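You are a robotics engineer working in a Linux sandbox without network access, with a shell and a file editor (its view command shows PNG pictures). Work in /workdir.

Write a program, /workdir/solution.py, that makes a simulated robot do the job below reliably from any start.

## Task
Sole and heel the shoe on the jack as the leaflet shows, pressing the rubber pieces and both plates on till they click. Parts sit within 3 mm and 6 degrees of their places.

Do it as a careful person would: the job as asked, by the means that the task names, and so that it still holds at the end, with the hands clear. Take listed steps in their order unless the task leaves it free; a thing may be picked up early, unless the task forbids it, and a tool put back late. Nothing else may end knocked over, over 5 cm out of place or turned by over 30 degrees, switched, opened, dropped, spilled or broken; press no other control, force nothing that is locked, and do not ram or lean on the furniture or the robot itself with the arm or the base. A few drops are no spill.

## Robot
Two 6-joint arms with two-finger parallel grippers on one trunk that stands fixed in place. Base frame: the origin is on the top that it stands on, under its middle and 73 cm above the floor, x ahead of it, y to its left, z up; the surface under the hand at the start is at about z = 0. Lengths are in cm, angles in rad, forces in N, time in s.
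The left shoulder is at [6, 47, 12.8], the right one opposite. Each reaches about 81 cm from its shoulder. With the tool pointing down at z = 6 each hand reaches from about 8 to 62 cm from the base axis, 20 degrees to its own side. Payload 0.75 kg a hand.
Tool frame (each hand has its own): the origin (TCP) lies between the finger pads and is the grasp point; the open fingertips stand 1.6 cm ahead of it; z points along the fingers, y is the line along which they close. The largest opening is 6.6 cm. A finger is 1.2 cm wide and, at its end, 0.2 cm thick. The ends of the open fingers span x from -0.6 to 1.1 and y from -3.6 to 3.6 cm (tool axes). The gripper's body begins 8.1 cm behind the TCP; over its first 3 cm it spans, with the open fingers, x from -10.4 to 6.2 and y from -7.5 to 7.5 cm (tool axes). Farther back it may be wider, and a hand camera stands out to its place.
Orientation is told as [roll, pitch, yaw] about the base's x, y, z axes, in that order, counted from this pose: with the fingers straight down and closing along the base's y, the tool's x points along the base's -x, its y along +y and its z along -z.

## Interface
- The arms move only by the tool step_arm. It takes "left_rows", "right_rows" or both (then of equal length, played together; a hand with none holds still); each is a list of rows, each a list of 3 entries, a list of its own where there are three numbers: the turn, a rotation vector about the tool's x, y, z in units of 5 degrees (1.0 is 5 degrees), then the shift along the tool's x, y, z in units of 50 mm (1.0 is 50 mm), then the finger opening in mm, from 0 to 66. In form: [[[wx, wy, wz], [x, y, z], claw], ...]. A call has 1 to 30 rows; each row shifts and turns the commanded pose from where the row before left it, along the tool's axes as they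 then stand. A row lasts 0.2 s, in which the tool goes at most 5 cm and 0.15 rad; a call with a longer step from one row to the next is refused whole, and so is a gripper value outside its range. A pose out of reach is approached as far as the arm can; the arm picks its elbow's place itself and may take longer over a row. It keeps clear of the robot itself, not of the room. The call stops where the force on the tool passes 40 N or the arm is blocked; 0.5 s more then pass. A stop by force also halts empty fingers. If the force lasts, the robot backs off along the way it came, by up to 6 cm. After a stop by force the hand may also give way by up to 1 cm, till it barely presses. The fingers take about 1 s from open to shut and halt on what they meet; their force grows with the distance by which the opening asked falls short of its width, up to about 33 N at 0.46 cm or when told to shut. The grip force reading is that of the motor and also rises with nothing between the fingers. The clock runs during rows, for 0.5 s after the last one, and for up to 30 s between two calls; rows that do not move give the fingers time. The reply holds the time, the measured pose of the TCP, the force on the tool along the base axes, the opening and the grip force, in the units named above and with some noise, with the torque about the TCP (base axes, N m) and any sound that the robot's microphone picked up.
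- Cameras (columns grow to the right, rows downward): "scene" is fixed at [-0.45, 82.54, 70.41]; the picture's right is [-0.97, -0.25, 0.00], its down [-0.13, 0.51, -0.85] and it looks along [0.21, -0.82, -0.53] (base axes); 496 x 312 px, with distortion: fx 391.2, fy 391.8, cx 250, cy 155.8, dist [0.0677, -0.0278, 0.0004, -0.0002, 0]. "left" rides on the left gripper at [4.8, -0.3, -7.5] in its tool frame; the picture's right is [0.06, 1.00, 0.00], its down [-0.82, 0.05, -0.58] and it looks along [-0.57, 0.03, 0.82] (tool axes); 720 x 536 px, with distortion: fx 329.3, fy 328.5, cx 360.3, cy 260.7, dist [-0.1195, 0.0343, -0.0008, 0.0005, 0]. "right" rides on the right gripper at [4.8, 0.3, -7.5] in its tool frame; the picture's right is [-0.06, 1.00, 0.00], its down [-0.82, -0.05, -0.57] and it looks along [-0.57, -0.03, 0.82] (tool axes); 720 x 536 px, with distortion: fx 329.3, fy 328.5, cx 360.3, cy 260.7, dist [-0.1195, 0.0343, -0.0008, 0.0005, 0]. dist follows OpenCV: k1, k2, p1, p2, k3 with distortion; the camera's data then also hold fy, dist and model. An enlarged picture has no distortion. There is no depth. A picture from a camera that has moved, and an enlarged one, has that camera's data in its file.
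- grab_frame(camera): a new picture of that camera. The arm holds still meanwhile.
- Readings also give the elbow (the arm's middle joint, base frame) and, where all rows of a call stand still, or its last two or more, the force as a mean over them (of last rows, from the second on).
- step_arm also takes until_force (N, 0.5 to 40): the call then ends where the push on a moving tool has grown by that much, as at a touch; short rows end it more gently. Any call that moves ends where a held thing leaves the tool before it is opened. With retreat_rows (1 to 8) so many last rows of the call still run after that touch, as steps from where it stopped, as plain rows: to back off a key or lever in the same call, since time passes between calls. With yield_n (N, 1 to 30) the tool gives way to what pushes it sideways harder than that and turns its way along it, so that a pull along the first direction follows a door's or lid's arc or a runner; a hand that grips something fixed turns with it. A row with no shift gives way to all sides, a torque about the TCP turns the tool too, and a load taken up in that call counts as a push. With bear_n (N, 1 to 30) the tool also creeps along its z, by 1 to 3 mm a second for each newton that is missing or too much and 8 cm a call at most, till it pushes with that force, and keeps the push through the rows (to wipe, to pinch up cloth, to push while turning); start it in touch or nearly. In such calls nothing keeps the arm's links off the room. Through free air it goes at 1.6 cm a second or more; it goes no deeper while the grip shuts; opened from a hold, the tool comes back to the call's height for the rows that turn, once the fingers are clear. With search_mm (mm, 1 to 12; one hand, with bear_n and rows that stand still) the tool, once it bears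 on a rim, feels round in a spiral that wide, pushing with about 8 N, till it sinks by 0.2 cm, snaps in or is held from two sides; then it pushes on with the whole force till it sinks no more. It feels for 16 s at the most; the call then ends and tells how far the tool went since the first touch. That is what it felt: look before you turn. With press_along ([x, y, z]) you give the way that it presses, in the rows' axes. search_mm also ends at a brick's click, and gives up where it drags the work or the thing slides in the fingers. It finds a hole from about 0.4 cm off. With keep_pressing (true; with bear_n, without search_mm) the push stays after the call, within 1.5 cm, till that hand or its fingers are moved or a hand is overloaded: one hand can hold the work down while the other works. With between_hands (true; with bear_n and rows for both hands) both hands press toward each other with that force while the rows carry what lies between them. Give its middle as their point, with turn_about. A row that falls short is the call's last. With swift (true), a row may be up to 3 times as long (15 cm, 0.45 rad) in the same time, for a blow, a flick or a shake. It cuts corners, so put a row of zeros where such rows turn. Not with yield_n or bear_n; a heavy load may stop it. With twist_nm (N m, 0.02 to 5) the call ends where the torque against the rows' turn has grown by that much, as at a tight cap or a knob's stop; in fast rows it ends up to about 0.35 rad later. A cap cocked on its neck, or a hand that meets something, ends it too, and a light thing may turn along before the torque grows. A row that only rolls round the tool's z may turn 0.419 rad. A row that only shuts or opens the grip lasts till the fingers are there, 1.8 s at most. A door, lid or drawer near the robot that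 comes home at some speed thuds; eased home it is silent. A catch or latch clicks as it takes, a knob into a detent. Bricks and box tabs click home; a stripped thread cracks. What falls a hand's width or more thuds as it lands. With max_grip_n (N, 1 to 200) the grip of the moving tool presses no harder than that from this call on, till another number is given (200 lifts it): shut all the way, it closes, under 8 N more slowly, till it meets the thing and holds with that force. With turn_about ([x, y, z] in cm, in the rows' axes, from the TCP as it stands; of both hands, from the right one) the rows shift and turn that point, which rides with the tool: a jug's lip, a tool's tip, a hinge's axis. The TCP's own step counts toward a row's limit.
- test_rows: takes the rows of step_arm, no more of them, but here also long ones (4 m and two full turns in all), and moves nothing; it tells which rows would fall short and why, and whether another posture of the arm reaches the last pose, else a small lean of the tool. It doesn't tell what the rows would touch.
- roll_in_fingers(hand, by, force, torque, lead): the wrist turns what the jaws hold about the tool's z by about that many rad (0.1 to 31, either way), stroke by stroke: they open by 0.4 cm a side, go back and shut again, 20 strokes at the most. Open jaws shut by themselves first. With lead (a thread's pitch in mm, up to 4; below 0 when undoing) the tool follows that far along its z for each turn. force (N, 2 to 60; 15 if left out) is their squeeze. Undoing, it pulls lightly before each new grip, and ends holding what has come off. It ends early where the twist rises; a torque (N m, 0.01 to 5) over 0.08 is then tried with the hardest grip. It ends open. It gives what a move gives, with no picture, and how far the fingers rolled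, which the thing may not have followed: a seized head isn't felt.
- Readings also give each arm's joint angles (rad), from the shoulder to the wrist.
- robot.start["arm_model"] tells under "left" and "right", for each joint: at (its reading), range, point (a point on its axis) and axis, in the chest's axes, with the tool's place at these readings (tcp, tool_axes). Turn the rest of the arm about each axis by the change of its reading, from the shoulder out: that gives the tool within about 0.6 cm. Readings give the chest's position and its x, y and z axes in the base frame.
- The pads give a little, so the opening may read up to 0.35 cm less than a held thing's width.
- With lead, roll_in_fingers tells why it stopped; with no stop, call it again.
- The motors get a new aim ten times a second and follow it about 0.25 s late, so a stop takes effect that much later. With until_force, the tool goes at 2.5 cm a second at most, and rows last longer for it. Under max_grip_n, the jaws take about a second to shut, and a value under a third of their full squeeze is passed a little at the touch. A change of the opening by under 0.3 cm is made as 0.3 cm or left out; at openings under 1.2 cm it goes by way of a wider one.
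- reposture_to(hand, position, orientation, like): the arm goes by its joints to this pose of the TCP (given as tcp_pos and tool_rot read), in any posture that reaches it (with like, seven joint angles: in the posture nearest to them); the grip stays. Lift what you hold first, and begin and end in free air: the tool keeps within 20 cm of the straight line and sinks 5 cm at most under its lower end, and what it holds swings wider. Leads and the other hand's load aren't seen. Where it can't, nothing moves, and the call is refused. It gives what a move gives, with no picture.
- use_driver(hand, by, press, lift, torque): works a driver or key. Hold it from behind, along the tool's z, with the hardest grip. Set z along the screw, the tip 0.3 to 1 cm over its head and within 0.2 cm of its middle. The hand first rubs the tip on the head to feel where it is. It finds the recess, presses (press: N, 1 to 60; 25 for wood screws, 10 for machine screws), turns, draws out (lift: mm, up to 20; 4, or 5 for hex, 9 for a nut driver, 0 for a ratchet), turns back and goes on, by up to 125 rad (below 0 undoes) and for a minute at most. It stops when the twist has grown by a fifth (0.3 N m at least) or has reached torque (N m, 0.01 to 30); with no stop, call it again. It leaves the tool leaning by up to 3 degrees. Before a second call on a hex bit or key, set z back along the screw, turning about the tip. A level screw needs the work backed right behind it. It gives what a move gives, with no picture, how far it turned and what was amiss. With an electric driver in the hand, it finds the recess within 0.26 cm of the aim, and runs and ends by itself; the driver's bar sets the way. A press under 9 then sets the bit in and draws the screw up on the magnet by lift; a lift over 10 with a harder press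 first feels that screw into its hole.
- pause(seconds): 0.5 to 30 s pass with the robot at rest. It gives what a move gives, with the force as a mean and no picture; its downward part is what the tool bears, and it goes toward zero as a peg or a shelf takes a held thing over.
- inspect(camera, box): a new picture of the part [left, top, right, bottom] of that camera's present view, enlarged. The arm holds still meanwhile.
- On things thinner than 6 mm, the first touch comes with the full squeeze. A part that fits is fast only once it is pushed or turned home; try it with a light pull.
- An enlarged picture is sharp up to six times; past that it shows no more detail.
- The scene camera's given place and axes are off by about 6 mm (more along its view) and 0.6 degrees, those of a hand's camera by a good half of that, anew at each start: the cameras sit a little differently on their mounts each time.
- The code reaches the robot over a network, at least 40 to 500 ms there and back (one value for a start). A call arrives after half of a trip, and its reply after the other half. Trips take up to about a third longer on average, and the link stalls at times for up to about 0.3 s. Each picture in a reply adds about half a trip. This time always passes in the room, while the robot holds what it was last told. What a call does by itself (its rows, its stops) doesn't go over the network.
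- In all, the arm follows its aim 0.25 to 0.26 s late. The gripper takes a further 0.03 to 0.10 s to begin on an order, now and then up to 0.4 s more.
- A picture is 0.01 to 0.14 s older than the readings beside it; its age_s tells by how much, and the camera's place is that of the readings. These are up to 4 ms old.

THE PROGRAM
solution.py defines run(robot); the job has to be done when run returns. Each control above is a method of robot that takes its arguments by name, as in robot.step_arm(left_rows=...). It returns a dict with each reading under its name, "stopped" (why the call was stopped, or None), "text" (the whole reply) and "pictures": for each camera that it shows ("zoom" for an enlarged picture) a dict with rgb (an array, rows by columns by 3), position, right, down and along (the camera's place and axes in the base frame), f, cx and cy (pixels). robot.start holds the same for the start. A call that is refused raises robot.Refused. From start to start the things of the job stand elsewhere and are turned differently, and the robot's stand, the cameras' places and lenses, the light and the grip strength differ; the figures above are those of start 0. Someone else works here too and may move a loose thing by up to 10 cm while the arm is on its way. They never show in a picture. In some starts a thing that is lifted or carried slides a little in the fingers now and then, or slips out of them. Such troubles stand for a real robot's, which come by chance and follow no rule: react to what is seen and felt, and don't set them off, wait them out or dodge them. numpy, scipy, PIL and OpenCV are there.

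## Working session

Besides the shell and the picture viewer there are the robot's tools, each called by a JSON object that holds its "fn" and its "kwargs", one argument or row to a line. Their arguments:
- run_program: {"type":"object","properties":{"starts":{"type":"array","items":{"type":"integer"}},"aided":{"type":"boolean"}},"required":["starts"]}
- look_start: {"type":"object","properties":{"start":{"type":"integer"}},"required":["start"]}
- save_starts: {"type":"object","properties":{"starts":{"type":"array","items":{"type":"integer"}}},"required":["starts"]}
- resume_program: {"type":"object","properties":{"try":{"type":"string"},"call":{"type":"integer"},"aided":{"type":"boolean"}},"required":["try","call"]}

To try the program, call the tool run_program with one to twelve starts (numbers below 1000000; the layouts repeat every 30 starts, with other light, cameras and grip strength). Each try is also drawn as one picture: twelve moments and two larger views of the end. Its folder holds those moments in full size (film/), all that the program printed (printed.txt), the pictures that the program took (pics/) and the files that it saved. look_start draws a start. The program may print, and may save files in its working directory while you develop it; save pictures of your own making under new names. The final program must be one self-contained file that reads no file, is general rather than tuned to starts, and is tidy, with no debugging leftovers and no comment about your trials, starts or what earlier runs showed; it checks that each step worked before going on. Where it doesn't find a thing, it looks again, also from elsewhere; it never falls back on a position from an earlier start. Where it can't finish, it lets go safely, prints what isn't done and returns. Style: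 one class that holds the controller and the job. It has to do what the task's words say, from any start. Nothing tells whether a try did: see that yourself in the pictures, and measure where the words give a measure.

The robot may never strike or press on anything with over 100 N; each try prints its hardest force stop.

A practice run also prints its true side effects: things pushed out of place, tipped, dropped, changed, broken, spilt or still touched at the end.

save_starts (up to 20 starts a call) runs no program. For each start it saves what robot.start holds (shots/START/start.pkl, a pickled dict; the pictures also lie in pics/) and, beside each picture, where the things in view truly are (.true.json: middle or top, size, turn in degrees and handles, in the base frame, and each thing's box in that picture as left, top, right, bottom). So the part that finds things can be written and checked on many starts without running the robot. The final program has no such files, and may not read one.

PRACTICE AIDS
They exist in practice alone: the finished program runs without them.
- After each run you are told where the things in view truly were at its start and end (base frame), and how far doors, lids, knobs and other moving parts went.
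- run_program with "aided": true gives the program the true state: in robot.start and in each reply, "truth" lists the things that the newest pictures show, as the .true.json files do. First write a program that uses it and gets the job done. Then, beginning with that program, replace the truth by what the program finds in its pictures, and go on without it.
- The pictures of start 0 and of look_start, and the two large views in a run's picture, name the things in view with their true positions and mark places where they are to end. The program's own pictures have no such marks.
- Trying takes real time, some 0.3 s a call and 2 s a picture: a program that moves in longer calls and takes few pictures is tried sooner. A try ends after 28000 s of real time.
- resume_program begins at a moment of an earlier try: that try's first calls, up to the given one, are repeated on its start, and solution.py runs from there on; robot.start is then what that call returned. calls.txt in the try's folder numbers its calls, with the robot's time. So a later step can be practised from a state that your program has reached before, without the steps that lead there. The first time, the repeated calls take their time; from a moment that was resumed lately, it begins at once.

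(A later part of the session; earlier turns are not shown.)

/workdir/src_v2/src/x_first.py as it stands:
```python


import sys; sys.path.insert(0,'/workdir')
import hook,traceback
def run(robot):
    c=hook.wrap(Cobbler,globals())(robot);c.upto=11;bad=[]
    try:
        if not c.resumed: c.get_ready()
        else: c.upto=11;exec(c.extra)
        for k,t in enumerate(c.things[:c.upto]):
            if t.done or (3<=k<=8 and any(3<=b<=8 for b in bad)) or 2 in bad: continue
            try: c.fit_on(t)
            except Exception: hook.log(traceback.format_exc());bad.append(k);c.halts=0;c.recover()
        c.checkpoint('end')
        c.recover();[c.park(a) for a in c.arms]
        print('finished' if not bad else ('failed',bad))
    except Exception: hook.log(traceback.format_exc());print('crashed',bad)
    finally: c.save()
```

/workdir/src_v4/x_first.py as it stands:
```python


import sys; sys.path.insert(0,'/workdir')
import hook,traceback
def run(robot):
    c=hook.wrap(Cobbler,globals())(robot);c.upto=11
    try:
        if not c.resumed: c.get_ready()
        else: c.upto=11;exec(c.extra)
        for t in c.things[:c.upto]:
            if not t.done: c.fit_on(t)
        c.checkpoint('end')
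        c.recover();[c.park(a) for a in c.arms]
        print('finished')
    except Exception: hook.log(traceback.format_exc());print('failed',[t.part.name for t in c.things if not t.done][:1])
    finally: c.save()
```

```bash
cd /workdir && sed -n 401,760p src/e_job2.py; cat src/x_first.py
```

```text
        place = carry(self.shoe @ seat, part.rim + 2.0 * unit(part.rim * [1, 1, 0]))
        view = self.photo(arm, np.vstack([place, carry(self.tool(arm) @ arm.held.pose, part.rim)]))
        self.check_hold(view)
        hide_part(view, part, view.tool @ arm.held.pose)
        return view

    def look_out(self, arm, seat):
        """Measure the held part and the shoe from where the one does not hide the other, then move over the seat."""
        part, blocks, found = arm.held.part, self.blocks(arm), []
        base, model = footing(self.layers, part)
        shape = sketch(pins=pins_for(part).pins, pieces=[(model, base.pose)])
        points, _, weight = edges(shape, seat[:3, 3] + [0, 0, 12], 300.0)
        weight = weight * np.exp(-np.square(norm(points - seat[:3, 3], axis=1) / (2 + part.size)))
        for x, y, z in itertools.product((-6, -3, 0, 3, 6), (-7, -3.5, 0, 3.5, 7), (0, 3)):
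            tool = self.shoe @ shift(x, y, part.entry + 1.7 + z) @ seat @ inv(arm.held.pose)
            q = self.joints_for(arm, tool)
            if in_range(q, 0.03):
                seen = in_sight(self.imagine(arm, tool), carry(self.shoe, points)) @ weight / weight.sum()
                found.append((0.035 * norm([x, y, z]) - seen, q))
        postures = (q for _, q in sorted(found, key=lambda entry: entry[0])
                    if self.clearance(arm, q, blocks, held=arm.held) > 1.0)
        for q in itertools.islice(postures, 4):
            self.travel(arm, q)
            if self.check_shoe(self.photo_of_seat(arm, seat), part, 0.3):
                self.glide(arm, self.over(arm, seat, part.entry + 1.4), 2.5)
                return
        raise Halt("the shoe was not seen")

    def over(self, arm, seat, height):
        """The tool's pose that brings the held part so high over a seat."""
        tool = self.shoe @ shift(z=height) @ seat @ inv(arm.held.pose)
        if not in_range(self.joints_for(arm, tool), -0.03):
            raise Halt(f"the {arm.held.part.name} cannot be brought to its place as it is held")
        return tool

    def hover(self, arm, seat, height):
        """Bring the held part over a seat, and measure both again until the part has stopped sliding."""
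        for _ in range(3):
            self.glide(arm, self.over(arm, seat, height), rest=2)
            before = arm.held.pose
            self.check_shoe(self.photo_of_seat(arm, seat), arm.held.part, 0.04)
            if departure(arm.held.part, arm.held.pose, before) < 0.4:
                return

    def drop_in(self, arm, seat):
        """Hold a part just over its hollow, true to a fraction of a millimetre."""
        part = arm.held.part
        self.look_out(arm, seat)
        self.hover(arm, seat, part.thick + 0.5)
        tips = carry(seat @ inv(arm.held.pose), [(-0.5, 0, 0), (0.5, 0, 0)])
        height = 0.1 + max(part.thick, (rise(tips[:, 0]) - tips[:, 2]).max())
        miss = self.settle(arm, self.over(arm, seat, height), carry(self.shoe, seat[:3, 3]),
                           [0.02, 0.02, 0.04 / part.size, 0.035, 0.035, 0.08])
        self.say("drop", height, miss)

    def overhang(self, arm):
        """How far the fingertips reach under the held part."""
        tips = fingertips(inv(arm.held.pose), arm.gap)
        return (arm.held.part.height(tips[:, 0]) - tips[:, 2]).max()

    def touch_down(self, arm, seat, aside):
        """Lower the held part, a little aside of its seat, past where its pins or pegs engage or until they stop it.

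        Gives how far each of them then is from where it belongs, and the picture that told this.
        """
        part, trial = arm.held.part, shift(*aside) @ seat
        places = carry(seat @ inv(part.seat), part.places)
        pivot = carry(self.shoe, places.mean(axis=0) + [0, 0, part.entry])
        above = self.over(arm, trial, part.entry + 1.3)
        if norm((above - self.tool(arm))[:2, 3]) > 0.15:
            self.glide(arm, above, learn=False)
        self.hover(arm, trial, part.entry + 0.45)
        for _ in range(3):
            miss = self.settle(arm, self.over(arm, trial, part.entry + 0.3), pivot,
                               [0.02, 0.02, 0.004 if part is OUTSOLE else 0.02, 0.05, 0.05, 0.15], 6)
            if self.lower(arm, self.over(arm, trial, part.entry - 0.7)) < 0.95:
                break
        view = self.photo_of_seat(arm, seat)
        left = carry(inv(self.shoe) @ view.tool @ arm.held.pose @ inv(seat), places) - places
        self.say("thread", np.array(aside), "miss %.1f entry %.2f oh %.2f" % (miss, part.entry, self.overhang(arm)), left.ravel(), arm.force)
        return left, view

    def gauge(self, view, heights):
        """Put the hold and the shoe right by the heights at which the held part is stopped beside its place."""
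        held = view.arm.held
        pose = view.tool @ held.pose
        half = as_felt(view, pose, (held.part.entry - heights.mean()) / 2) @ inv(pose)
        held.pose, self.shoe = inv(view.tool) @ half @ pose, inv(half) @ self.shoe
        held.gauge = heights - heights.mean() + held.part.entry

    def thread(self, arm, seat):
        """Set the held part onto its pins, or its pegs into their holes, trying the likeliest place after each miss.

        A part that goes in only a little way is first stood beside them, to gauge the height at which it is stopped.
        """
        held, part = arm.held, arm.held.part
        odds, drift = (1 + np.square(ASIDES / 0.15).sum(axis=1)) ** -2, np.zeros(2)
        for attempt in range(12):
            if attempt == 6 and self.overhang(arm) > part.entry - 0.2:
                break
            if attempt % 6 == 0:
                held.gauge = None
                self.look_out(arm, seat)
            gauging = bool(part.press) and held.gauge is None
            aim = ASIDES[gaussian_filter(odds.reshape(21, 21), 1.5).argmax()] + [0.5 * gauging, 0]
            left, view = self.touch_down(arm, seat, aim - drift)
            place, heights = left[:, :2].mean(axis=0), left[:, 2]
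            gain = (part.entry - 0.09 if held.gauge is None else held.gauge) - heights
            if part.press and self.clicked or not gauging and gain.mean() > 0.11 and gain.min() > 0.05:
                if not part.press:
                    self.slide_down(arm, shift(*place / 2) @ seat)
                return self.relax(arm)
            drift += 0.5 * np.clip(place - aim, -0.2, 0.2)
            if gauging:
                self.gauge(view, heights)
            elif part.press and gain.mean() < -0.18:
                held.gauge = None
            else:
                odds *= 1 - 0.9 * np.exp(-(norm(ASIDES - place, axis=1) / 0.11) ** 4)
            self.glide(arm, shift(z=1.0) @ self.tool(arm), learn=False)
        held.thing.deeper = max(held.thing.deeper - max(self.overhang(arm) - part.entry + 0.3, 0), -0.12)
        raise Halt(f"the {part.name} did not go onto its pins")

    def slide_down(self, arm, seat):
        """Lower a part along its pins as far as the fingertips leave room; the outsole meets two more on the way."""
        if arm.held.part is OUTSOLE:
            self.glide(arm, self.over(arm, seat, 1.5), learn=False)
            self.photo_of_seat(arm, seat)
            self.settle(arm, self.over(arm, seat, 1.35), carry(self.shoe, OUTSOLE.places.mean(axis=0)),
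                        [0.02, 0.01, 0.003, 0.1, 0.1, 0.2], 4)
        self.lower(arm, self.over(arm, seat, max(self.overhang(arm), 0.1)))

    # ------------------------------------------------------------------------ making it sit

    def astray(self, thing):
        """How far a thing is from its seat."""
        return departure(thing.part, thing.pose, self.shoe @ self.seat_of(thing.part))

    def inspect_seat(self, arm, thing):
        """Measure how a part lies at its seat, against the shoe in the same picture."""
        part, seat = thing.part, self.shoe @ self.seat_of(thing.part)
        view = self.photo(arm, carry(seat, part.rim + 2.5 * unit(part.rim * [1, 1, 0])))
        spread = [0.02] * 3 + [0.25, 0.25, 0.1]
        shape = Record(**{**vars(part), "thick": 0.0}) if part.sunk else part
        top = shift(z=part.thick - shape.thick)
        result = polish(view, shape, judge(view, shape, seat @ top, spread, 0.3), spread)
        self.say("seat", view.n, part.name, "sup %.2f merit %.2f colour %.2f" % (result.support, result.merit, result.colour))
        if result.support < 0.55 or result.colour < (0.3 if part.sunk else 0.15):
            self.forget(thing)
            raise Halt(f"the {part.name} is not in its seat")
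        pose = result.pose @ inv(top)
        thing.pose, thing.view = as_felt(view, pose, max(seat[2, 3] - pose[2, 3], 0)), None
        hide_part(view, part, thing.pose)
        self.check_shoe(view, part, 0.15)
        self.say("   lies", twist_between(self.shoe @ self.seat_of(part), thing.pose, seat[:3, 3]), "astray %.2f" % self.astray(thing))

    def poise(self, thing, touches):
        """Bring the best placed hand over a part in its seat, and look at the part from there.

        touches are sets of holds that correspond one by one. Gives the arm and, for each set,
        the tool's pose in the shoe frame.
        """
        seat = self.seat_of(thing.part)
        blocks = [TABLE] + self.standing(thing)
        costs = sum(self.efforts(holds, self.shoe @ seat, holds.up[:, 2] > 0.8, holds.cost, blocks, 0.15, True)
                    for holds in touches)
        side, k = np.unravel_index(costs.argmin(), costs.shape)
        if np.isinf(costs.min()):
            raise Halt(f"the {thing.part.name} cannot be reached in its seat")
        arm, tools = self.arms[side], [seat @ holds.tool[k] for holds in touches]
        self.say("poise", arm.name, "cost %.2f" % costs.min(), tools[0][:3, 2])
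        self.park(self.other(arm))
        arm.opening = OPEN
        self.travel(arm, self.joints_for(arm, self.shoe @ shift(z=3.0) @ tools[0]))
        self.inspect_seat(arm, thing)
        return arm, tools

    def comb(self, thing):
        """Shut the fingers gently just over a seated part's face, which pushes home an edge that stands proud.

        Where they catch the part by both sides, they ease it toward its middle. True once they pass freely.
        """
        part = thing.part
        touches = [holds_of(part, [line], part.thick + 0.14, np.arange(-0.48, 0.5, 0.12)) for line in part.combs]
        arm, tools = self.poise(thing, touches)
        opening, free = min(touches[0].width[0] + 1.6, OPEN), 0
        for tool in itertools.islice(itertools.cycle(tools), 8):
            arm.opening = opening
            self.glide(arm, self.shoe @ shift(z=0.9) @ tool, 1.5, rest=1)
            self.glide(arm, self.shoe @ shift(z=0.1) @ tool, rest=1)
            miss = self.settle(arm, self.shoe @ tool, carry(self.shoe, tool[:3, 3]), [0.012, 0.04, 0.03, 0.1, 0.1, 0.05], 5)
            self.grip(arm, 0.0, max_grip_n=5)
            free = free + 1 if arm.gap < 0.5 else 0
            self.say("comb", "miss %.1f gap" % miss, arm.gap, twist_between(self.shoe @ tool, self.tool(arm), carry(self.shoe, tool[:3, 3])))
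            if not free and part.sunk:
                inward = 0.25 * np.sign(part.seat[0, 3] - tool[0, 3])
                self.glide(arm, self.shoe @ shift(inward, 0, part.slope(tool[0, 3] - part.seat[0, 3]) * inward) @ tool,
                           sway=SWAY, rest=1, learn=False)
            self.grip(arm, opening if not free else arm.gap + 1.0, max_grip_n=200)
            self.glide(arm, shift(z=0.9) @ self.tool(arm), 1.5)
            if free == len(tools):
                break
        arm.opening = OPEN
        self.glide(arm, shift(z=2.2) @ self.tool(arm), 2.0)
        self.inspect_seat(arm, thing)
        return free == len(tools)

    def press(self, thing):
        """Press a part with the shut fingertips, harder step by step and at one spot after another; true if it clicks."""
        part = thing.part
        touches = [touches_at((*spot - part.seat[:2, 3], part.thick), np.arange(-0.24, 0.25, 0.12)) for spot in part.press]
        arm, tools = self.poise(thing, touches)
        self.grip(arm, 0.0)
        for tool, deepest in zip(self.shoe @ tools, (3.0, 4.2, 4.2)):
            self.glide(arm, shift(z=0.9) @ tool, rest=1)
            self.settle(arm, shift(z=0.8) @ tool, tool[:3, 3], [0.03] * 3 + [0.12, 0.12, 0.3])
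            for depth in np.arange(0.2, deepest + 0.1, 0.4):
                moved = self.glide(arm, shift(z=-depth) @ tool, 0.4, learn=False)
                self.say("press", depth, twist_between(tool, self.tool(arm), tool[:3, 3]), arm.force)
                if self.clicked or not moved or norm(self.tool(arm)[:2, 3] - tool[:2, 3]) > 0.8:
                    break
            self.glide(arm, shift(z=1.5) @ tool, 1.5, learn=False)
            if self.clicked:
                break
        arm.opening = OPEN
        self.glide(arm, shift(z=2.0) @ self.tool(arm), 2.0)
        if not self.clicked:
            self.inspect_seat(arm, thing)
        return self.clicked

    def make_fast(self, arm, thing):
        """Finish a part that lies at its seat; true if it then sits as it should."""
        part = thing.part
        if part.press:
            return self.clicked or self.press(thing)
        if part.sunk:
            return self.comb(thing)
        if arm is not None:
            self.inspect_seat(arm, thing)
        if part.combs and self.astray(thing) > 0.35:
            self.comb(thing)
        return self.astray(thing) <= 0.35

    # ------------------------------------------------------------------------ the job

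    def move(self, thing, aside=False):
        """Bring a thing one stage on: to its seat, to where it can be better taken, or out of the way.

        Where another thing lies on it, that one is moved instead. Gives the arm that did it.
        """
        plan = self.approach(thing, aside)
        if not aside and (plan is None or thing.support < 0.72) and thing.pose[2, 3] < SEAT_HEIGHT - 3:
            for other in self.neighbours(thing):
                return self.move(other, True)
        if plan is None:
            return self.nudge(thing)
        # A hold that comes to nothing is less likely to be chosen the next time.
        thing.holds.cost += 0.2 * np.exp(-np.square(thing.holds.tool - plan.tool).sum(axis=(1, 2)))
        self.pick(thing, plan)
        if plan.seat is None:
            self.put_down(plan.arm, plan.goal @ plan.tool, plan.dragged)
        else:
            (self.drop_in if thing.part.sunk else self.thread)(plan.arm, plan.seat)
        self.let_go(plan.arm)
        return plan.arm

    def recover(self):
        """After a halt: put back what is still held, open the hands and lift them clear."""
        for arm in self.arms:
            try:
                if arm.held is not None:
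                    self.glide(arm, shift(z=3) @ self.tool(arm))
                    back = arm.held.origin @ inv(arm.held.pose)
                    self.put_down(arm, back if in_range(self.joints_for(arm, back)) else arm.held.taken)
                    self.let_go(arm)
            except Halt as why:
                self.say("recover", why)
                if arm.held is not None:
                    self.lose(arm)
            try:
                if self.clearance(arm, arm.q, self.blocks(arm)) < 2.5:
                    self.grip(arm, arm.gap + 1.0 if arm.opening == 0 else arm.opening, max_grip_n=200)
                    self.glide(arm, shift(z=3) @ self.tool(arm))
                self.grip(arm, OPEN, max_grip_n=200)
            except Halt as why:
                self.say("recover", why)

    def fit_on(self, thing):
        """Bring a thing to its seat and make it sit, going again from wherever a mishap leaves it."""
        part, unseated = thing.part, False
        trouble = f"the {part.name} could not be brought to its seat"
        self.clicked, self.searches = False, 0
        for _ in range(16):
            try:
                if part.press and self.clicked:
                    break
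                self.seek(thing)
                arm = None
                if unseated or self.astray(thing) > 1.2:
                    arm, unseated = self.move(thing), False
                if self.astray(thing) <= 1.2:
                    if self.make_fast(arm, thing):
                        break
                    unseated = not part.sunk
                    raise Halt(f"the {part.name} does not sit")
            except Halt as why:
                self.say("HALT", why)
                trouble = str(why)
                self.recover()
                if self.searches > 2:
                    raise
        else:
            raise Halt(trouble)
        seat = self.seat_of(part)
        thing.done, thing.pose = True, self.shoe @ seat
        if not part.sunk:
            self.layers.append(Record(part=part, pose=seat))

    def get_ready(self):
        for step in (self.find_shoe, self.learn_arms, self.find_leaflet, self.find_boards):
            for tries_left in (2, 1, 0):
                try:
                    step()
                    break
                except Halt as why:
                    self.say("HALT", why)
                    if not tries_left:
                        raise
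                    self.recover()

    def work(self):
        try:
            self.get_ready()
            for thing in self.things:
                self.fit_on(thing)
        except Halt as why:
            left = ", ".join(thing.part.name for thing in self.things if not thing.done)
            print(f"Stopped because {why}. Not fitted: {left}.")
        else:
            print("All parts are on the shoe, and the rubber pieces and plates have clicked.")
        self.recover()
        for arm in self.arms:
            try:
                self.park(arm)
            except Halt as why:
                print(f"Not parked: {why}.")


import sys; sys.path.insert(0,'/workdir')
import hook,traceback,os,time,glob
def run(robot):
    c=hook.wrap(Cobbler,globals())(robot);bad=[]
    start=os.getcwd().split('_start')[1].split('_')[0]
    stamp=lambda:os.path.getmtime('/workdir/reload.txt')
    seen=[stamp()]
    def reload():
        if stamp()==seen[0]: return False
        seen[0]=stamp();G=globals()
        exec(compile(''.join(open(f).read() for f in sorted(glob.glob('/workdir/src/[c-e]_*.py'))),'reloaded','exec'),G)
        c.__class__=hook.wrap(G['Cobbler'],G)
        exec(open('/workdir/reload.txt').read(),G,dict(c=c,start=start,bad=bad));hook.log('RELOADED');return True
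    order=[[int(x) for x in l.split()[1:]] for l in open('/workdir/order.txt') if l.split()[:1]==[start]] or [range(11)]
    try:
        c.get_ready()
        for k in order[0]:
            t=c.things[k]
            while not (t.done or (3<=k<=8 and any(3<=b<=8 for b in bad)) or 2 in bad or k in bad):
                reload()
                try: c.fit_on(t)
                except Exception:
                    hook.log(traceback.format_exc());c.halts=0;c.save();c.checkpoint('fail');hook.log('WAITING')
                    t0=time.time()
                    while stamp()==seen[0] and time.time()-t0<float(open('/workdir/wait.txt').read()): time.sleep(2)
                    if not reload(): bad.append(k)
                    c.recover()
        c.checkpoint('end')
        c.recover();[c.park(a) for a in c.arms]
        print('finished' if not bad else ('failed',bad))
    except Exception: hook.log(traceback.format_exc());print('crashed',bad)
    finally: c.save()
```

{"fn": "run_program", "kwargs": {
  "starts": [30,48]
}}

```text
start 30: the program ran to its end; ended at 1342 s after 742 calls; force stops 0; side effects: none; picture: runs/035_start30/film.png
truly, at the start (base frame, cm): steel shank middle [40.0, 4.9, 0.3], turned -136.0 degrees; cork filler middle [28.1, 26.1, 2.0], turned -73.0 degrees; leather outsole middle [12.9, 15.5, 1.2], turned 155.0 degrees; brown heel lift middle [25.0, -25.0, 2.1], turned -101.0 degrees; tan heel lift middle [34.2, -26.8, 2.1], turned -101.0 degrees; brown heel lift middle [32.4, -35.8, 2.1], turned -101.0 degrees; tan heel lift middle [23.2, -34.0, 2.1], turned -101.0 degrees; rubber heel piece middle [21.4, -43.0, 2.1], turned -101.0 degrees; brass heel plate middle [31.1, -42.3, 1.8], turned -101.0 degrees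; steel toe plate middle [30.1, -47.9, 2.0], turned -101.0 degrees; rubber grip pad middle [30.9, 17.3, 1.8], turned -73.0 degrees; lasted shoe middle [27.5, -6.0, 10.3], turned -90.0 degrees; heel parts board middle [27.8, -35.1, 0.9], turned -101.0 degrees; leaflet middle [57.0, -24.5, 13.3], turned -93.0 degrees; sole parts board middle [22.0, 25.8, 1.8], turned -73.0 degrees
truly, at the end (base frame, cm): steel shank middle [40.0, 4.9, 0.3], turned -136.0 degrees; cork filler middle [27.4, -11.8, 14.8], turned -90.0 degrees; leather outsole middle [27.5, -5.9, 14.4], turned -90.0 degrees; brown heel lift middle [27.5, 3.0, 14.0], turned -90.0 degrees; brown heel lift middle [27.5, 2.9, 15.0], turned -88.0 degrees; rubber heel piece middle [27.5, 2.9, 16.1], turned -90.0 degrees; brass heel plate middle [37.5, -37.3, 1.3], turned -92.0 degrees; steel toe plate middle [34.5, -44.7, 2.3], turned -52.0 degrees; rubber grip pad middle [27.5, -11.6, 15.5], turned -90.0 degrees; heel parts board middle [32.6, -32.8, 0.9], turned -92.0 degrees; sole parts board middle [21.9, 25.8, 1.8], turned -73.0 degrees; leaflet middle [57.0, -24.5, 13.3], turned -93.0 degrees
('failed', [0, 8, 10])

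start 48: the program ran to its end; ended at 2042 s after 994 calls; force stops 0; side effects: none; picture: runs/035_start48/film.png
truly, at the start (base frame, cm): steel shank middle [39.0, 46.1, 0.3], turned 11.0 degrees; cork filler middle [37.0, 27.5, 2.0], turned -91.0 degrees; leather outsole middle [43.1, 16.8, 1.5], turned 131.0 degrees; brown heel lift middle [26.1, -25.4, 2.1], turned -101.0 degrees; tan heel lift middle [35.4, -27.2, 2.1], turned -101.0 degrees; brown heel lift middle [33.6, -36.3, 2.1], turned -101.0 degrees; tan heel lift middle [24.4, -34.5, 2.1], turned -101.0 degrees; rubber heel piece middle [22.7, -43.5, 2.1], turned -101.0 degrees; brass heel plate middle [32.4, -42.7, 1.8], turned -101.0 degrees; steel toe plate middle [31.4, -48.4, 2.0], turned -101.0 degrees; rubber grip pad middle [37.0, 18.3, 1.8], turned -90.0 degrees; lasted shoe middle [27.5, -1.0, 10.3], turned -90.0 degrees; sole parts board middle [31.0, 29.0, 1.8], turned -90.0 degrees; heel parts board middle [29.0, -35.6, 0.9], turned -101.0 degrees; leaflet middle [62.1, -23.1, 13.3], turned -93.0 degrees
truly, at the end (base frame, cm): steel shank middle [27.8, 0.9, 13.9], turned 90.0 degrees; cork filler middle [37.6, 27.3, 2.0], turned -91.0 degrees; leather outsole middle [27.5, -1.0, 14.4], turned -90.0 degrees; brown heel lift middle [27.5, 8.0, 14.0], turned -90.0 degrees; tan heel lift middle [27.5, 7.9, 14.5], turned -90.0 degrees; brown heel lift middle [27.5, 7.9, 15.0], turned -90.0 degrees; rubber heel piece middle [27.5, 8.0, 16.1], turned -90.0 degrees; brass heel plate middle [27.5, 10.0, 16.3], turned -90.0 degrees; steel toe plate middle [32.1, -49.3, 2.0], turned -56.0 degrees; rubber grip pad middle [27.5, -6.6, 15.5], turned -90.0 degrees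; heel parts board middle [29.0, -35.6, 0.9], turned -101.0 degrees; sole parts board middle [31.0, 29.0, 1.8], turned -90.0 degrees
('failed', [1, 10])
```

```bash
cd /workdir && cat ov.sh lg.sh; ./ov.sh 035_start30 "HALT|plan|nudge|gripped|Halt|Error" 150
```

```text
#!/bin/bash
# overview of a run
grep -E "${2:-CHECKPOINT|HALT|thread|nudge|felt|heard|stopped|robot.s body|Error|plan|at part|gripped}" runs/$1/log.txt | sed -E 's/ r=[0-9]+//; s/ +/ /g; s/\b0\./\./g; s/([0-9]\.[0-9]{2})[0-9]+/\1/g; s/(\.[0-9]{2})[0-9]+/\1/g; s/\[ /[/g; s/ \]/]/g' | cut -c1-${3:-125}
#!/bin/bash
# lg.sh run from_call to_call [exclude]
awk -v a=$2 -v b=$3 '{ if (match($0,/\[[0-9]+ /)) {n=substr($0,RSTART+1,RLENGTH-2)+0}; if (n>=a && n<=b) print }' /workdir/runs/$1/log.txt | grep -Ev "${4:-   now|  settle}" | sed -E 's/ t=[0-9.]+( r=[0-9]+)?//; s/ +/ /g; s/\b0\./\./g; s/([0-9]\.[0-9]{3})[0-9]+/\1/g; s/(\.[0-9]{3})[0-9]+/\1/g' | cut -c1-200
[47 t=116] HALT there is no hold on the steel shank
[53 t=152] HALT there is no hold on the steel shank
[59 t=188] HALT there is no hold on the steel shank
[65 t=225] HALT there is no hold on the steel shank
[71 t=261] HALT there is no hold on the steel shank
 return self.nudge(thing)
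 File "solution.py", line 1630, in nudge
 raise Halt(f"there is no hold on the {thing.part.name}")
<run_path>.Halt: there is no hold on the steel shank
 self.say("HALT", why)
 if s.halts>s.most: raise RuntimeError('dev: too many halts')
RuntimeError: dev: too many halts
[75 t=295] plan cork filler left cost 1.23 tilt 34 [.38 -. .38] w 4.79 
[85 t=310] gripped 4.68 4.79 [. -. . .03 -.01 .02] [.1 .5 4.8]
[123 t=369] plan leather outsole left cost 1.66 tilt 21 [-6.86 .02 -1.30] w 6.09 ('via', array([7.70, 15.85, 1.37]), True)
[139 t=409] gripped 6.0 6.08 [.00 -.00 -.00 .01 -.01 .01] [-1.1 .1 3.4]
[140 t=411] HALT the leather outsole has slipped out
[147 t=420] plan leather outsole left cost .76 tilt 7 [-3.79 .27 -1.17] w 5.60 
[151 t=427] plan leather outsole left cost 1.60 tilt 7 [-7.35 .00 -1.42] w 6.09 ('via', array([12.74 , 13.09, 1.56]), True)
[161 t=456] gripped 6.04 6.08 [.00 .00 -. -.06 -.02 .01] [-1.5 3.3 3.6]
[167 t=464] plan leather outsole left cost .14 tilt 0 [-3.63 .28 -1.18] w 5.60 
[178 t=486] gripped 5.54 5.60 [.00 -.00 -.00 .03 .01 .] [2.1 -4.3 6.8]
[202 t=523] plan brown heel lift right cost .27 tilt 21 [.15 . .27] w 6.16 
[220 t=552] gripped 6.04 6.16 [.00 -. -. .02 -.00 .03] [-.3 -1.3 6.4]
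[242 t=583] plan tan heel lift right cost .26 tilt 14 [.22 . .21] w 6.16 
[255 t=603] gripped 6.02 6.16 [. -. .00 -.08 -.04 -.06] [-1.5 -.9 1.6]
[284 t=637] plan brown heel lift right cost .30 tilt 21 [.15 . .27] w 6.16 
[298 t=659] gripped 6.04 6.16 [. -. . .01 -.00 .02] [. -.9 6.1]
[318 t=685] plan tan heel lift right cost .45 tilt 21 [.15 . .27] w 6.16 
[329 t=703] gripped 6.04 6.16 [-.00 . .00 .02 .02 .05] [. . 5.4]
[348 t=725] plan rubber heel piece right cost 2.07 tilt 34 [.87 . .43] w 6.16 ('via', array([13., -28., .]), False)
[364 t=764] gripped .0 6.16 [.00 -.00 .00 .28 .00 -.15] [1.7 .6 -4.6]
[364 t=764] HALT the fingers missed the rubber heel piece
[368 t=770] plan rubber heel piece right cost 2.08 tilt 28 [.85 . .38] w 6.16 ('via', array([13., -28., .]), False)
[372 t=782] plan rubber heel piece right cost .64 tilt 14 [.22 . .26] w 6.16 
[395 t=812] gripped 5.56 6.16 [-. -. -.00 -.02 -.10 .] [-.1 .6 -.6]
[460 t=908] plan brass heel plate right cost 1.54 tilt 0 [. -. .1] w 2.63 ('via', array([13. , -12. , .4]), False)
[478 t=936] gripped .0 2.62 [-.00 .01 . -.31 -.14 .11] [.1 -2.1 7.6]
[478 t=936] HALT the fingers missed the brass heel plate
[482 t=941] plan brass heel plate right cost 1.61 tilt 0 [. -. .1] w 2.63 ('via', array([13. , -12. , .4]), False)
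[486 t=946] plan brass heel plate right cost 1.21 tilt 34 [. .38 .38] w 2.63 
[510 t=984] gripped .0 2.62 [-.00 .00 -.00 -.17 -.12 -.09] [-6.1 -3.5 3.]
[510 t=984] HALT the fingers missed the brass heel plate
[514 t=989] plan brass heel plate right cost 1.44 tilt 34 [. .38 .38] w 2.63 
[538 t=1025] gripped .0 2.62 [-.00 -.00 -.00 -.04 -.20 .20] [-3.9 -6.9 3.3]
[538 t=1025] HALT the fingers missed the brass heel plate
[542 t=1030] plan brass heel plate right cost 1.58 tilt 34 [. .38 .38] w 2.63 
[546 t=1036] plan brass heel plate right cost 1.66 tilt 34 [. .38 .38] w 2.63 
[563 t=1065] gripped .0 2.62 [-.00 -.00 -.00 -.01 -.18 .25] [-4.8 -4.2 2.8]
[563 t=1065] HALT the fingers missed the brass heel plate
[567 t=1070] plan brass heel plate right cost 1.53 tilt 34 [. .38 .38] w 2.63 
[584 t=1094] gripped .0 2.62 [-.00 -.00 .00 -.06 -.02 .09] [-5.1 -4.7 2.4]
[584 t=1094] HALT the fingers missed the brass heel plate
 self.pick(thing, plan)
 raise Halt(f"the fingers missed the {part.name}")
<run_path>.Halt: the fingers missed the brass heel plate
 self.say("HALT", why)
 if s.halts>s.most: raise RuntimeError('dev: too many halts')
RuntimeError: dev: too many halts
[588 t=1099] plan rubber grip pad left cost .87 tilt 34 [.25 -. .38] w 5.38 
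[600 t=1121] gripped 4.72 5.38 [-.00 -.00 -.00 .04 -.04 .1] [-.2 -.2 .3]
[651 t=1194] plan steel toe plate right cost .81 tilt 7 [-. -.40 .16] w 2.71 
[656 t=1209] HALT the steel toe plate is not where it was
[662 t=1219] plan steel toe plate right cost 2.07 tilt 7 [. -.10 .16] w 2.71 ('via', array([17., -32., .]), False)
[678 t=1250] gripped 2.1 2.71 [.00 -.00 -.01 -. .13 .01] [-.2 -2.9 7.]
[678 t=1250] HALT the fingers missed the steel toe plate
[682 t=1255] plan steel toe plate right cost 2.15 tilt 7 [. -.10 .16] w 2.71 ('via', array([17., -32., .]), False)
[698 t=1277] gripped 2.06 2.71 [.00 -.00 . .05 -.00 .02] [-3.6 -1. 3.3]
[698 t=1277] HALT the fingers missed the steel toe plate
[702 t=1282] plan steel toe plate right cost 2.29 tilt 14 [. .00 .21] w 2.71 ('via', array([17., -28., .]), False)
[706 t=1287] plan steel toe plate right cost .83 tilt 7 [-. -.40 .16] w 2.71 
[729 t=1324] gripped .32 2.71 [-.00 .00 .00 -.08 .02 -.06] [-4.6 -1.6 .5]
[729 t=1324] HALT the fingers missed the steel toe plate
[733 t=1329] plan steel toe plate right cost .93 tilt 7 [-. -.40 .16] w 2.71 
[737 t=1334] HALT the steel toe plate is not where it was
 plan = self.approach(thing, aside)
 raise Halt(f"the {thing.part.name} is not where it was")
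<run_path>.Halt: the steel toe plate is not where it was
 self.say("HALT", why)
 if s.halts>s.most: raise RuntimeError('dev: too many halts')
RuntimeError: dev: too many halts
```

View /workdir/runs/035_start30/film.png

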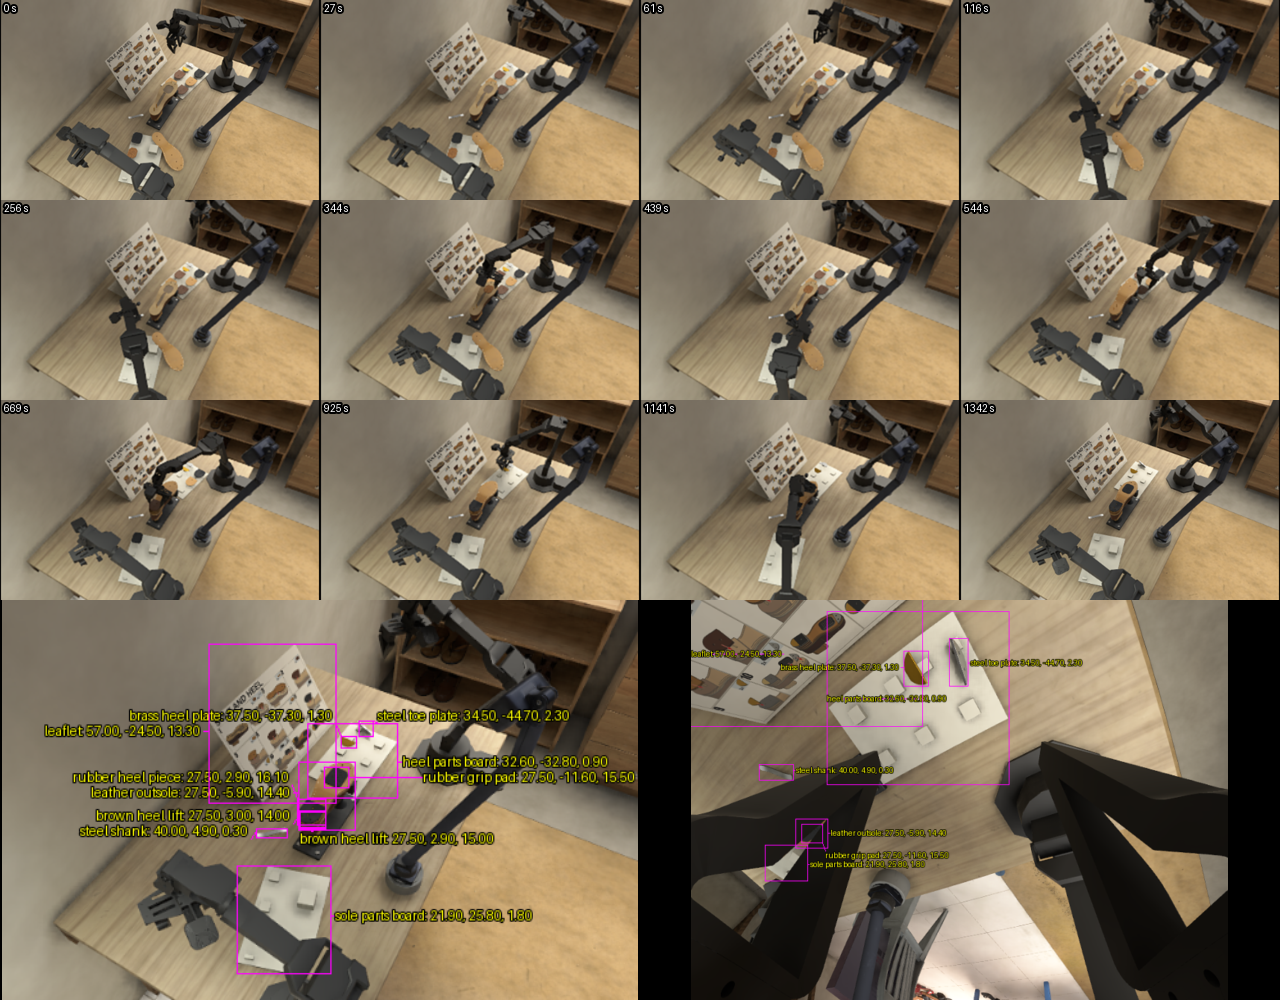

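```bash
cd /workdir && ./lg.sh 035_start30 28 53 "   now|  settle|route|step_arm" | cut -c1-170; echo ------; ./lg.sh 035_start30 345 395 "   now|  settle|route" | cut -c1-150
```

```text
[28] leaflet .428 .776 [ 49.814 -24.55 -.585] [ .73 1.75 -115.869]
[30] leaflet .509 .777 [ 56.555 -24.826 .528] [ -.436 -.257 -92.792]
[44] assign leather outsole .86 [12.707 15.857 1.377] 9
[44] assign rubber grip pad .95 [30.696 17.9 1.539] 2
[44] assign steel shank .92 [39.825 5.379 .015] 15
[44] assign tan heel lift .88 [ 34.28 -26.553 1.396] 4
[44] assign brown heel lift .87 [ 24.898 -24.607 1.832] 3
[44] assign brass heel plate .86 [ 31.192 -42.021 1.227] 4
[44] assign tan heel lift .85 [ 23.037 -33.732 1.685] 3
[44] assign cork filler .81 [27.979 26.449 1.792] 1
[44] assign brown heel lift .78 [ 32.25 -35.59 1.902] 1
[44] assign steel toe plate .71 [ 29.967 -47.68 1.799] 5
[44] assign rubber heel piece .70 [ 21.294 -42.706 1.658] 1
[44] board .692 [21.566 26.047 -.248]
[44] board .599 [ 28.767 -34.991 -.441]
[44] posts [np.float64(.593), np.float64(.074)]
[44] posts [np.float64(.195), np.float64(.230)]
[44] CHECKPOINT 44 steel shank
[47] examine 18 steel shank merit .92 sup .95 seen 1.00 [39.857 5.389 .068] slant 15.1
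[47] HALT there is no hold on the steel shank
[53] examine 19 steel shank merit .94 sup .95 seen 1.00 [39.848 5.397 .1 ] slant 14.5
[53] HALT there is no hold on the steel shank
------
[348] seat 76 tan heel lift sup .83 merit .81 colour .89
[348] shoe 76 sup .29 seen .20 [.001 . .012 .001 .006 .013]
[348] lies [ .001 -.002 .002 .108 -.016 -. ] astray .12
[348] CHECKPOINT 348 rubber heel piece
[348] plan rubber heel piece right cost 2.07 tilt 34 [.876 . .432] w 6.16 ('via', array([ 13., -28., .]), False)
[351] examine 77 rubber heel piece merit .62 sup .78 seen 1.00 [ 21.274 -42.737 1.834] slant .2
[353] examine 78 rubber heel piece merit .63 sup .76 seen .97 [ 21.296 -42.707 1.801] slant .2
[355] examine 79 rubber heel piece merit .64 sup .76 seen 1.00 [ 21.266 -42.71 1.817] slant .2
[357] lower [-.001 . -.001 .031 -.034 -.052] [2.3 .1 4.2]
[362] lower [ .002 .015 .004 -.147 -.659 -.518] [ 6.6 10.9 .4]
[362] at part ground 1.19 [ .002 .015 .004 -.089 -.354 -.066] [ 6.6 10.9 .4]
[364] gripped .0 6.164 [ .005 -.009 .002 .284 .006 -.154] [ 1.7 .6 -4.6]
[364] HALT the fingers missed the rubber heel piece
[368] plan rubber heel piece right cost 2.08 tilt 28 [.859 . .381] w 6.16 ('via', array([ 13., -28., .]), False)
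[370] examine 80 rubber heel piece merit .74 sup .86 seen .84 [ 23.343 -42.882 1.578] slant 15.7
[372] examine 81 rubber heel piece merit .75 sup .86 seen 1.00 [ 23.347 -42.927 1.626] slant 15.4
[372] plan rubber heel piece right cost .64 tilt 14 [.224 . .269] w 6.16 
[374] examine 82 rubber heel piece merit .80 sup .88 seen 1.00 [ 23.329 -42.963 1.608] slant 14.9
[376] examine 83 rubber heel piece merit .78 sup .86 seen 1.00 [ 23.319 -42.99 1.624] slant 15.2
[378] examine 84 rubber heel piece merit .77 sup .86 seen .81 [ 23.36 -42.958 1.639] slant 15.0
[387] lower [ . .015 -.006 -.321 -.314 -.322] [-.9 .2 3.8]
[388] lower [ . .015 -.004 -.321 -.309 -.282] [.1 .3 5.8]
[393] lower [ . .009 -.008 .048 -.384 -.27 ] [-10.4 1.6 5.7]
[393] at part ground .10 [ . .009 -.008 .064 -.387 .033] [-10.4 1.6 5.7]
[395] gripped 5.56 6.164 [-. -. -.002 -.023 -.103 . ] [-.1 .6 -.6]
```

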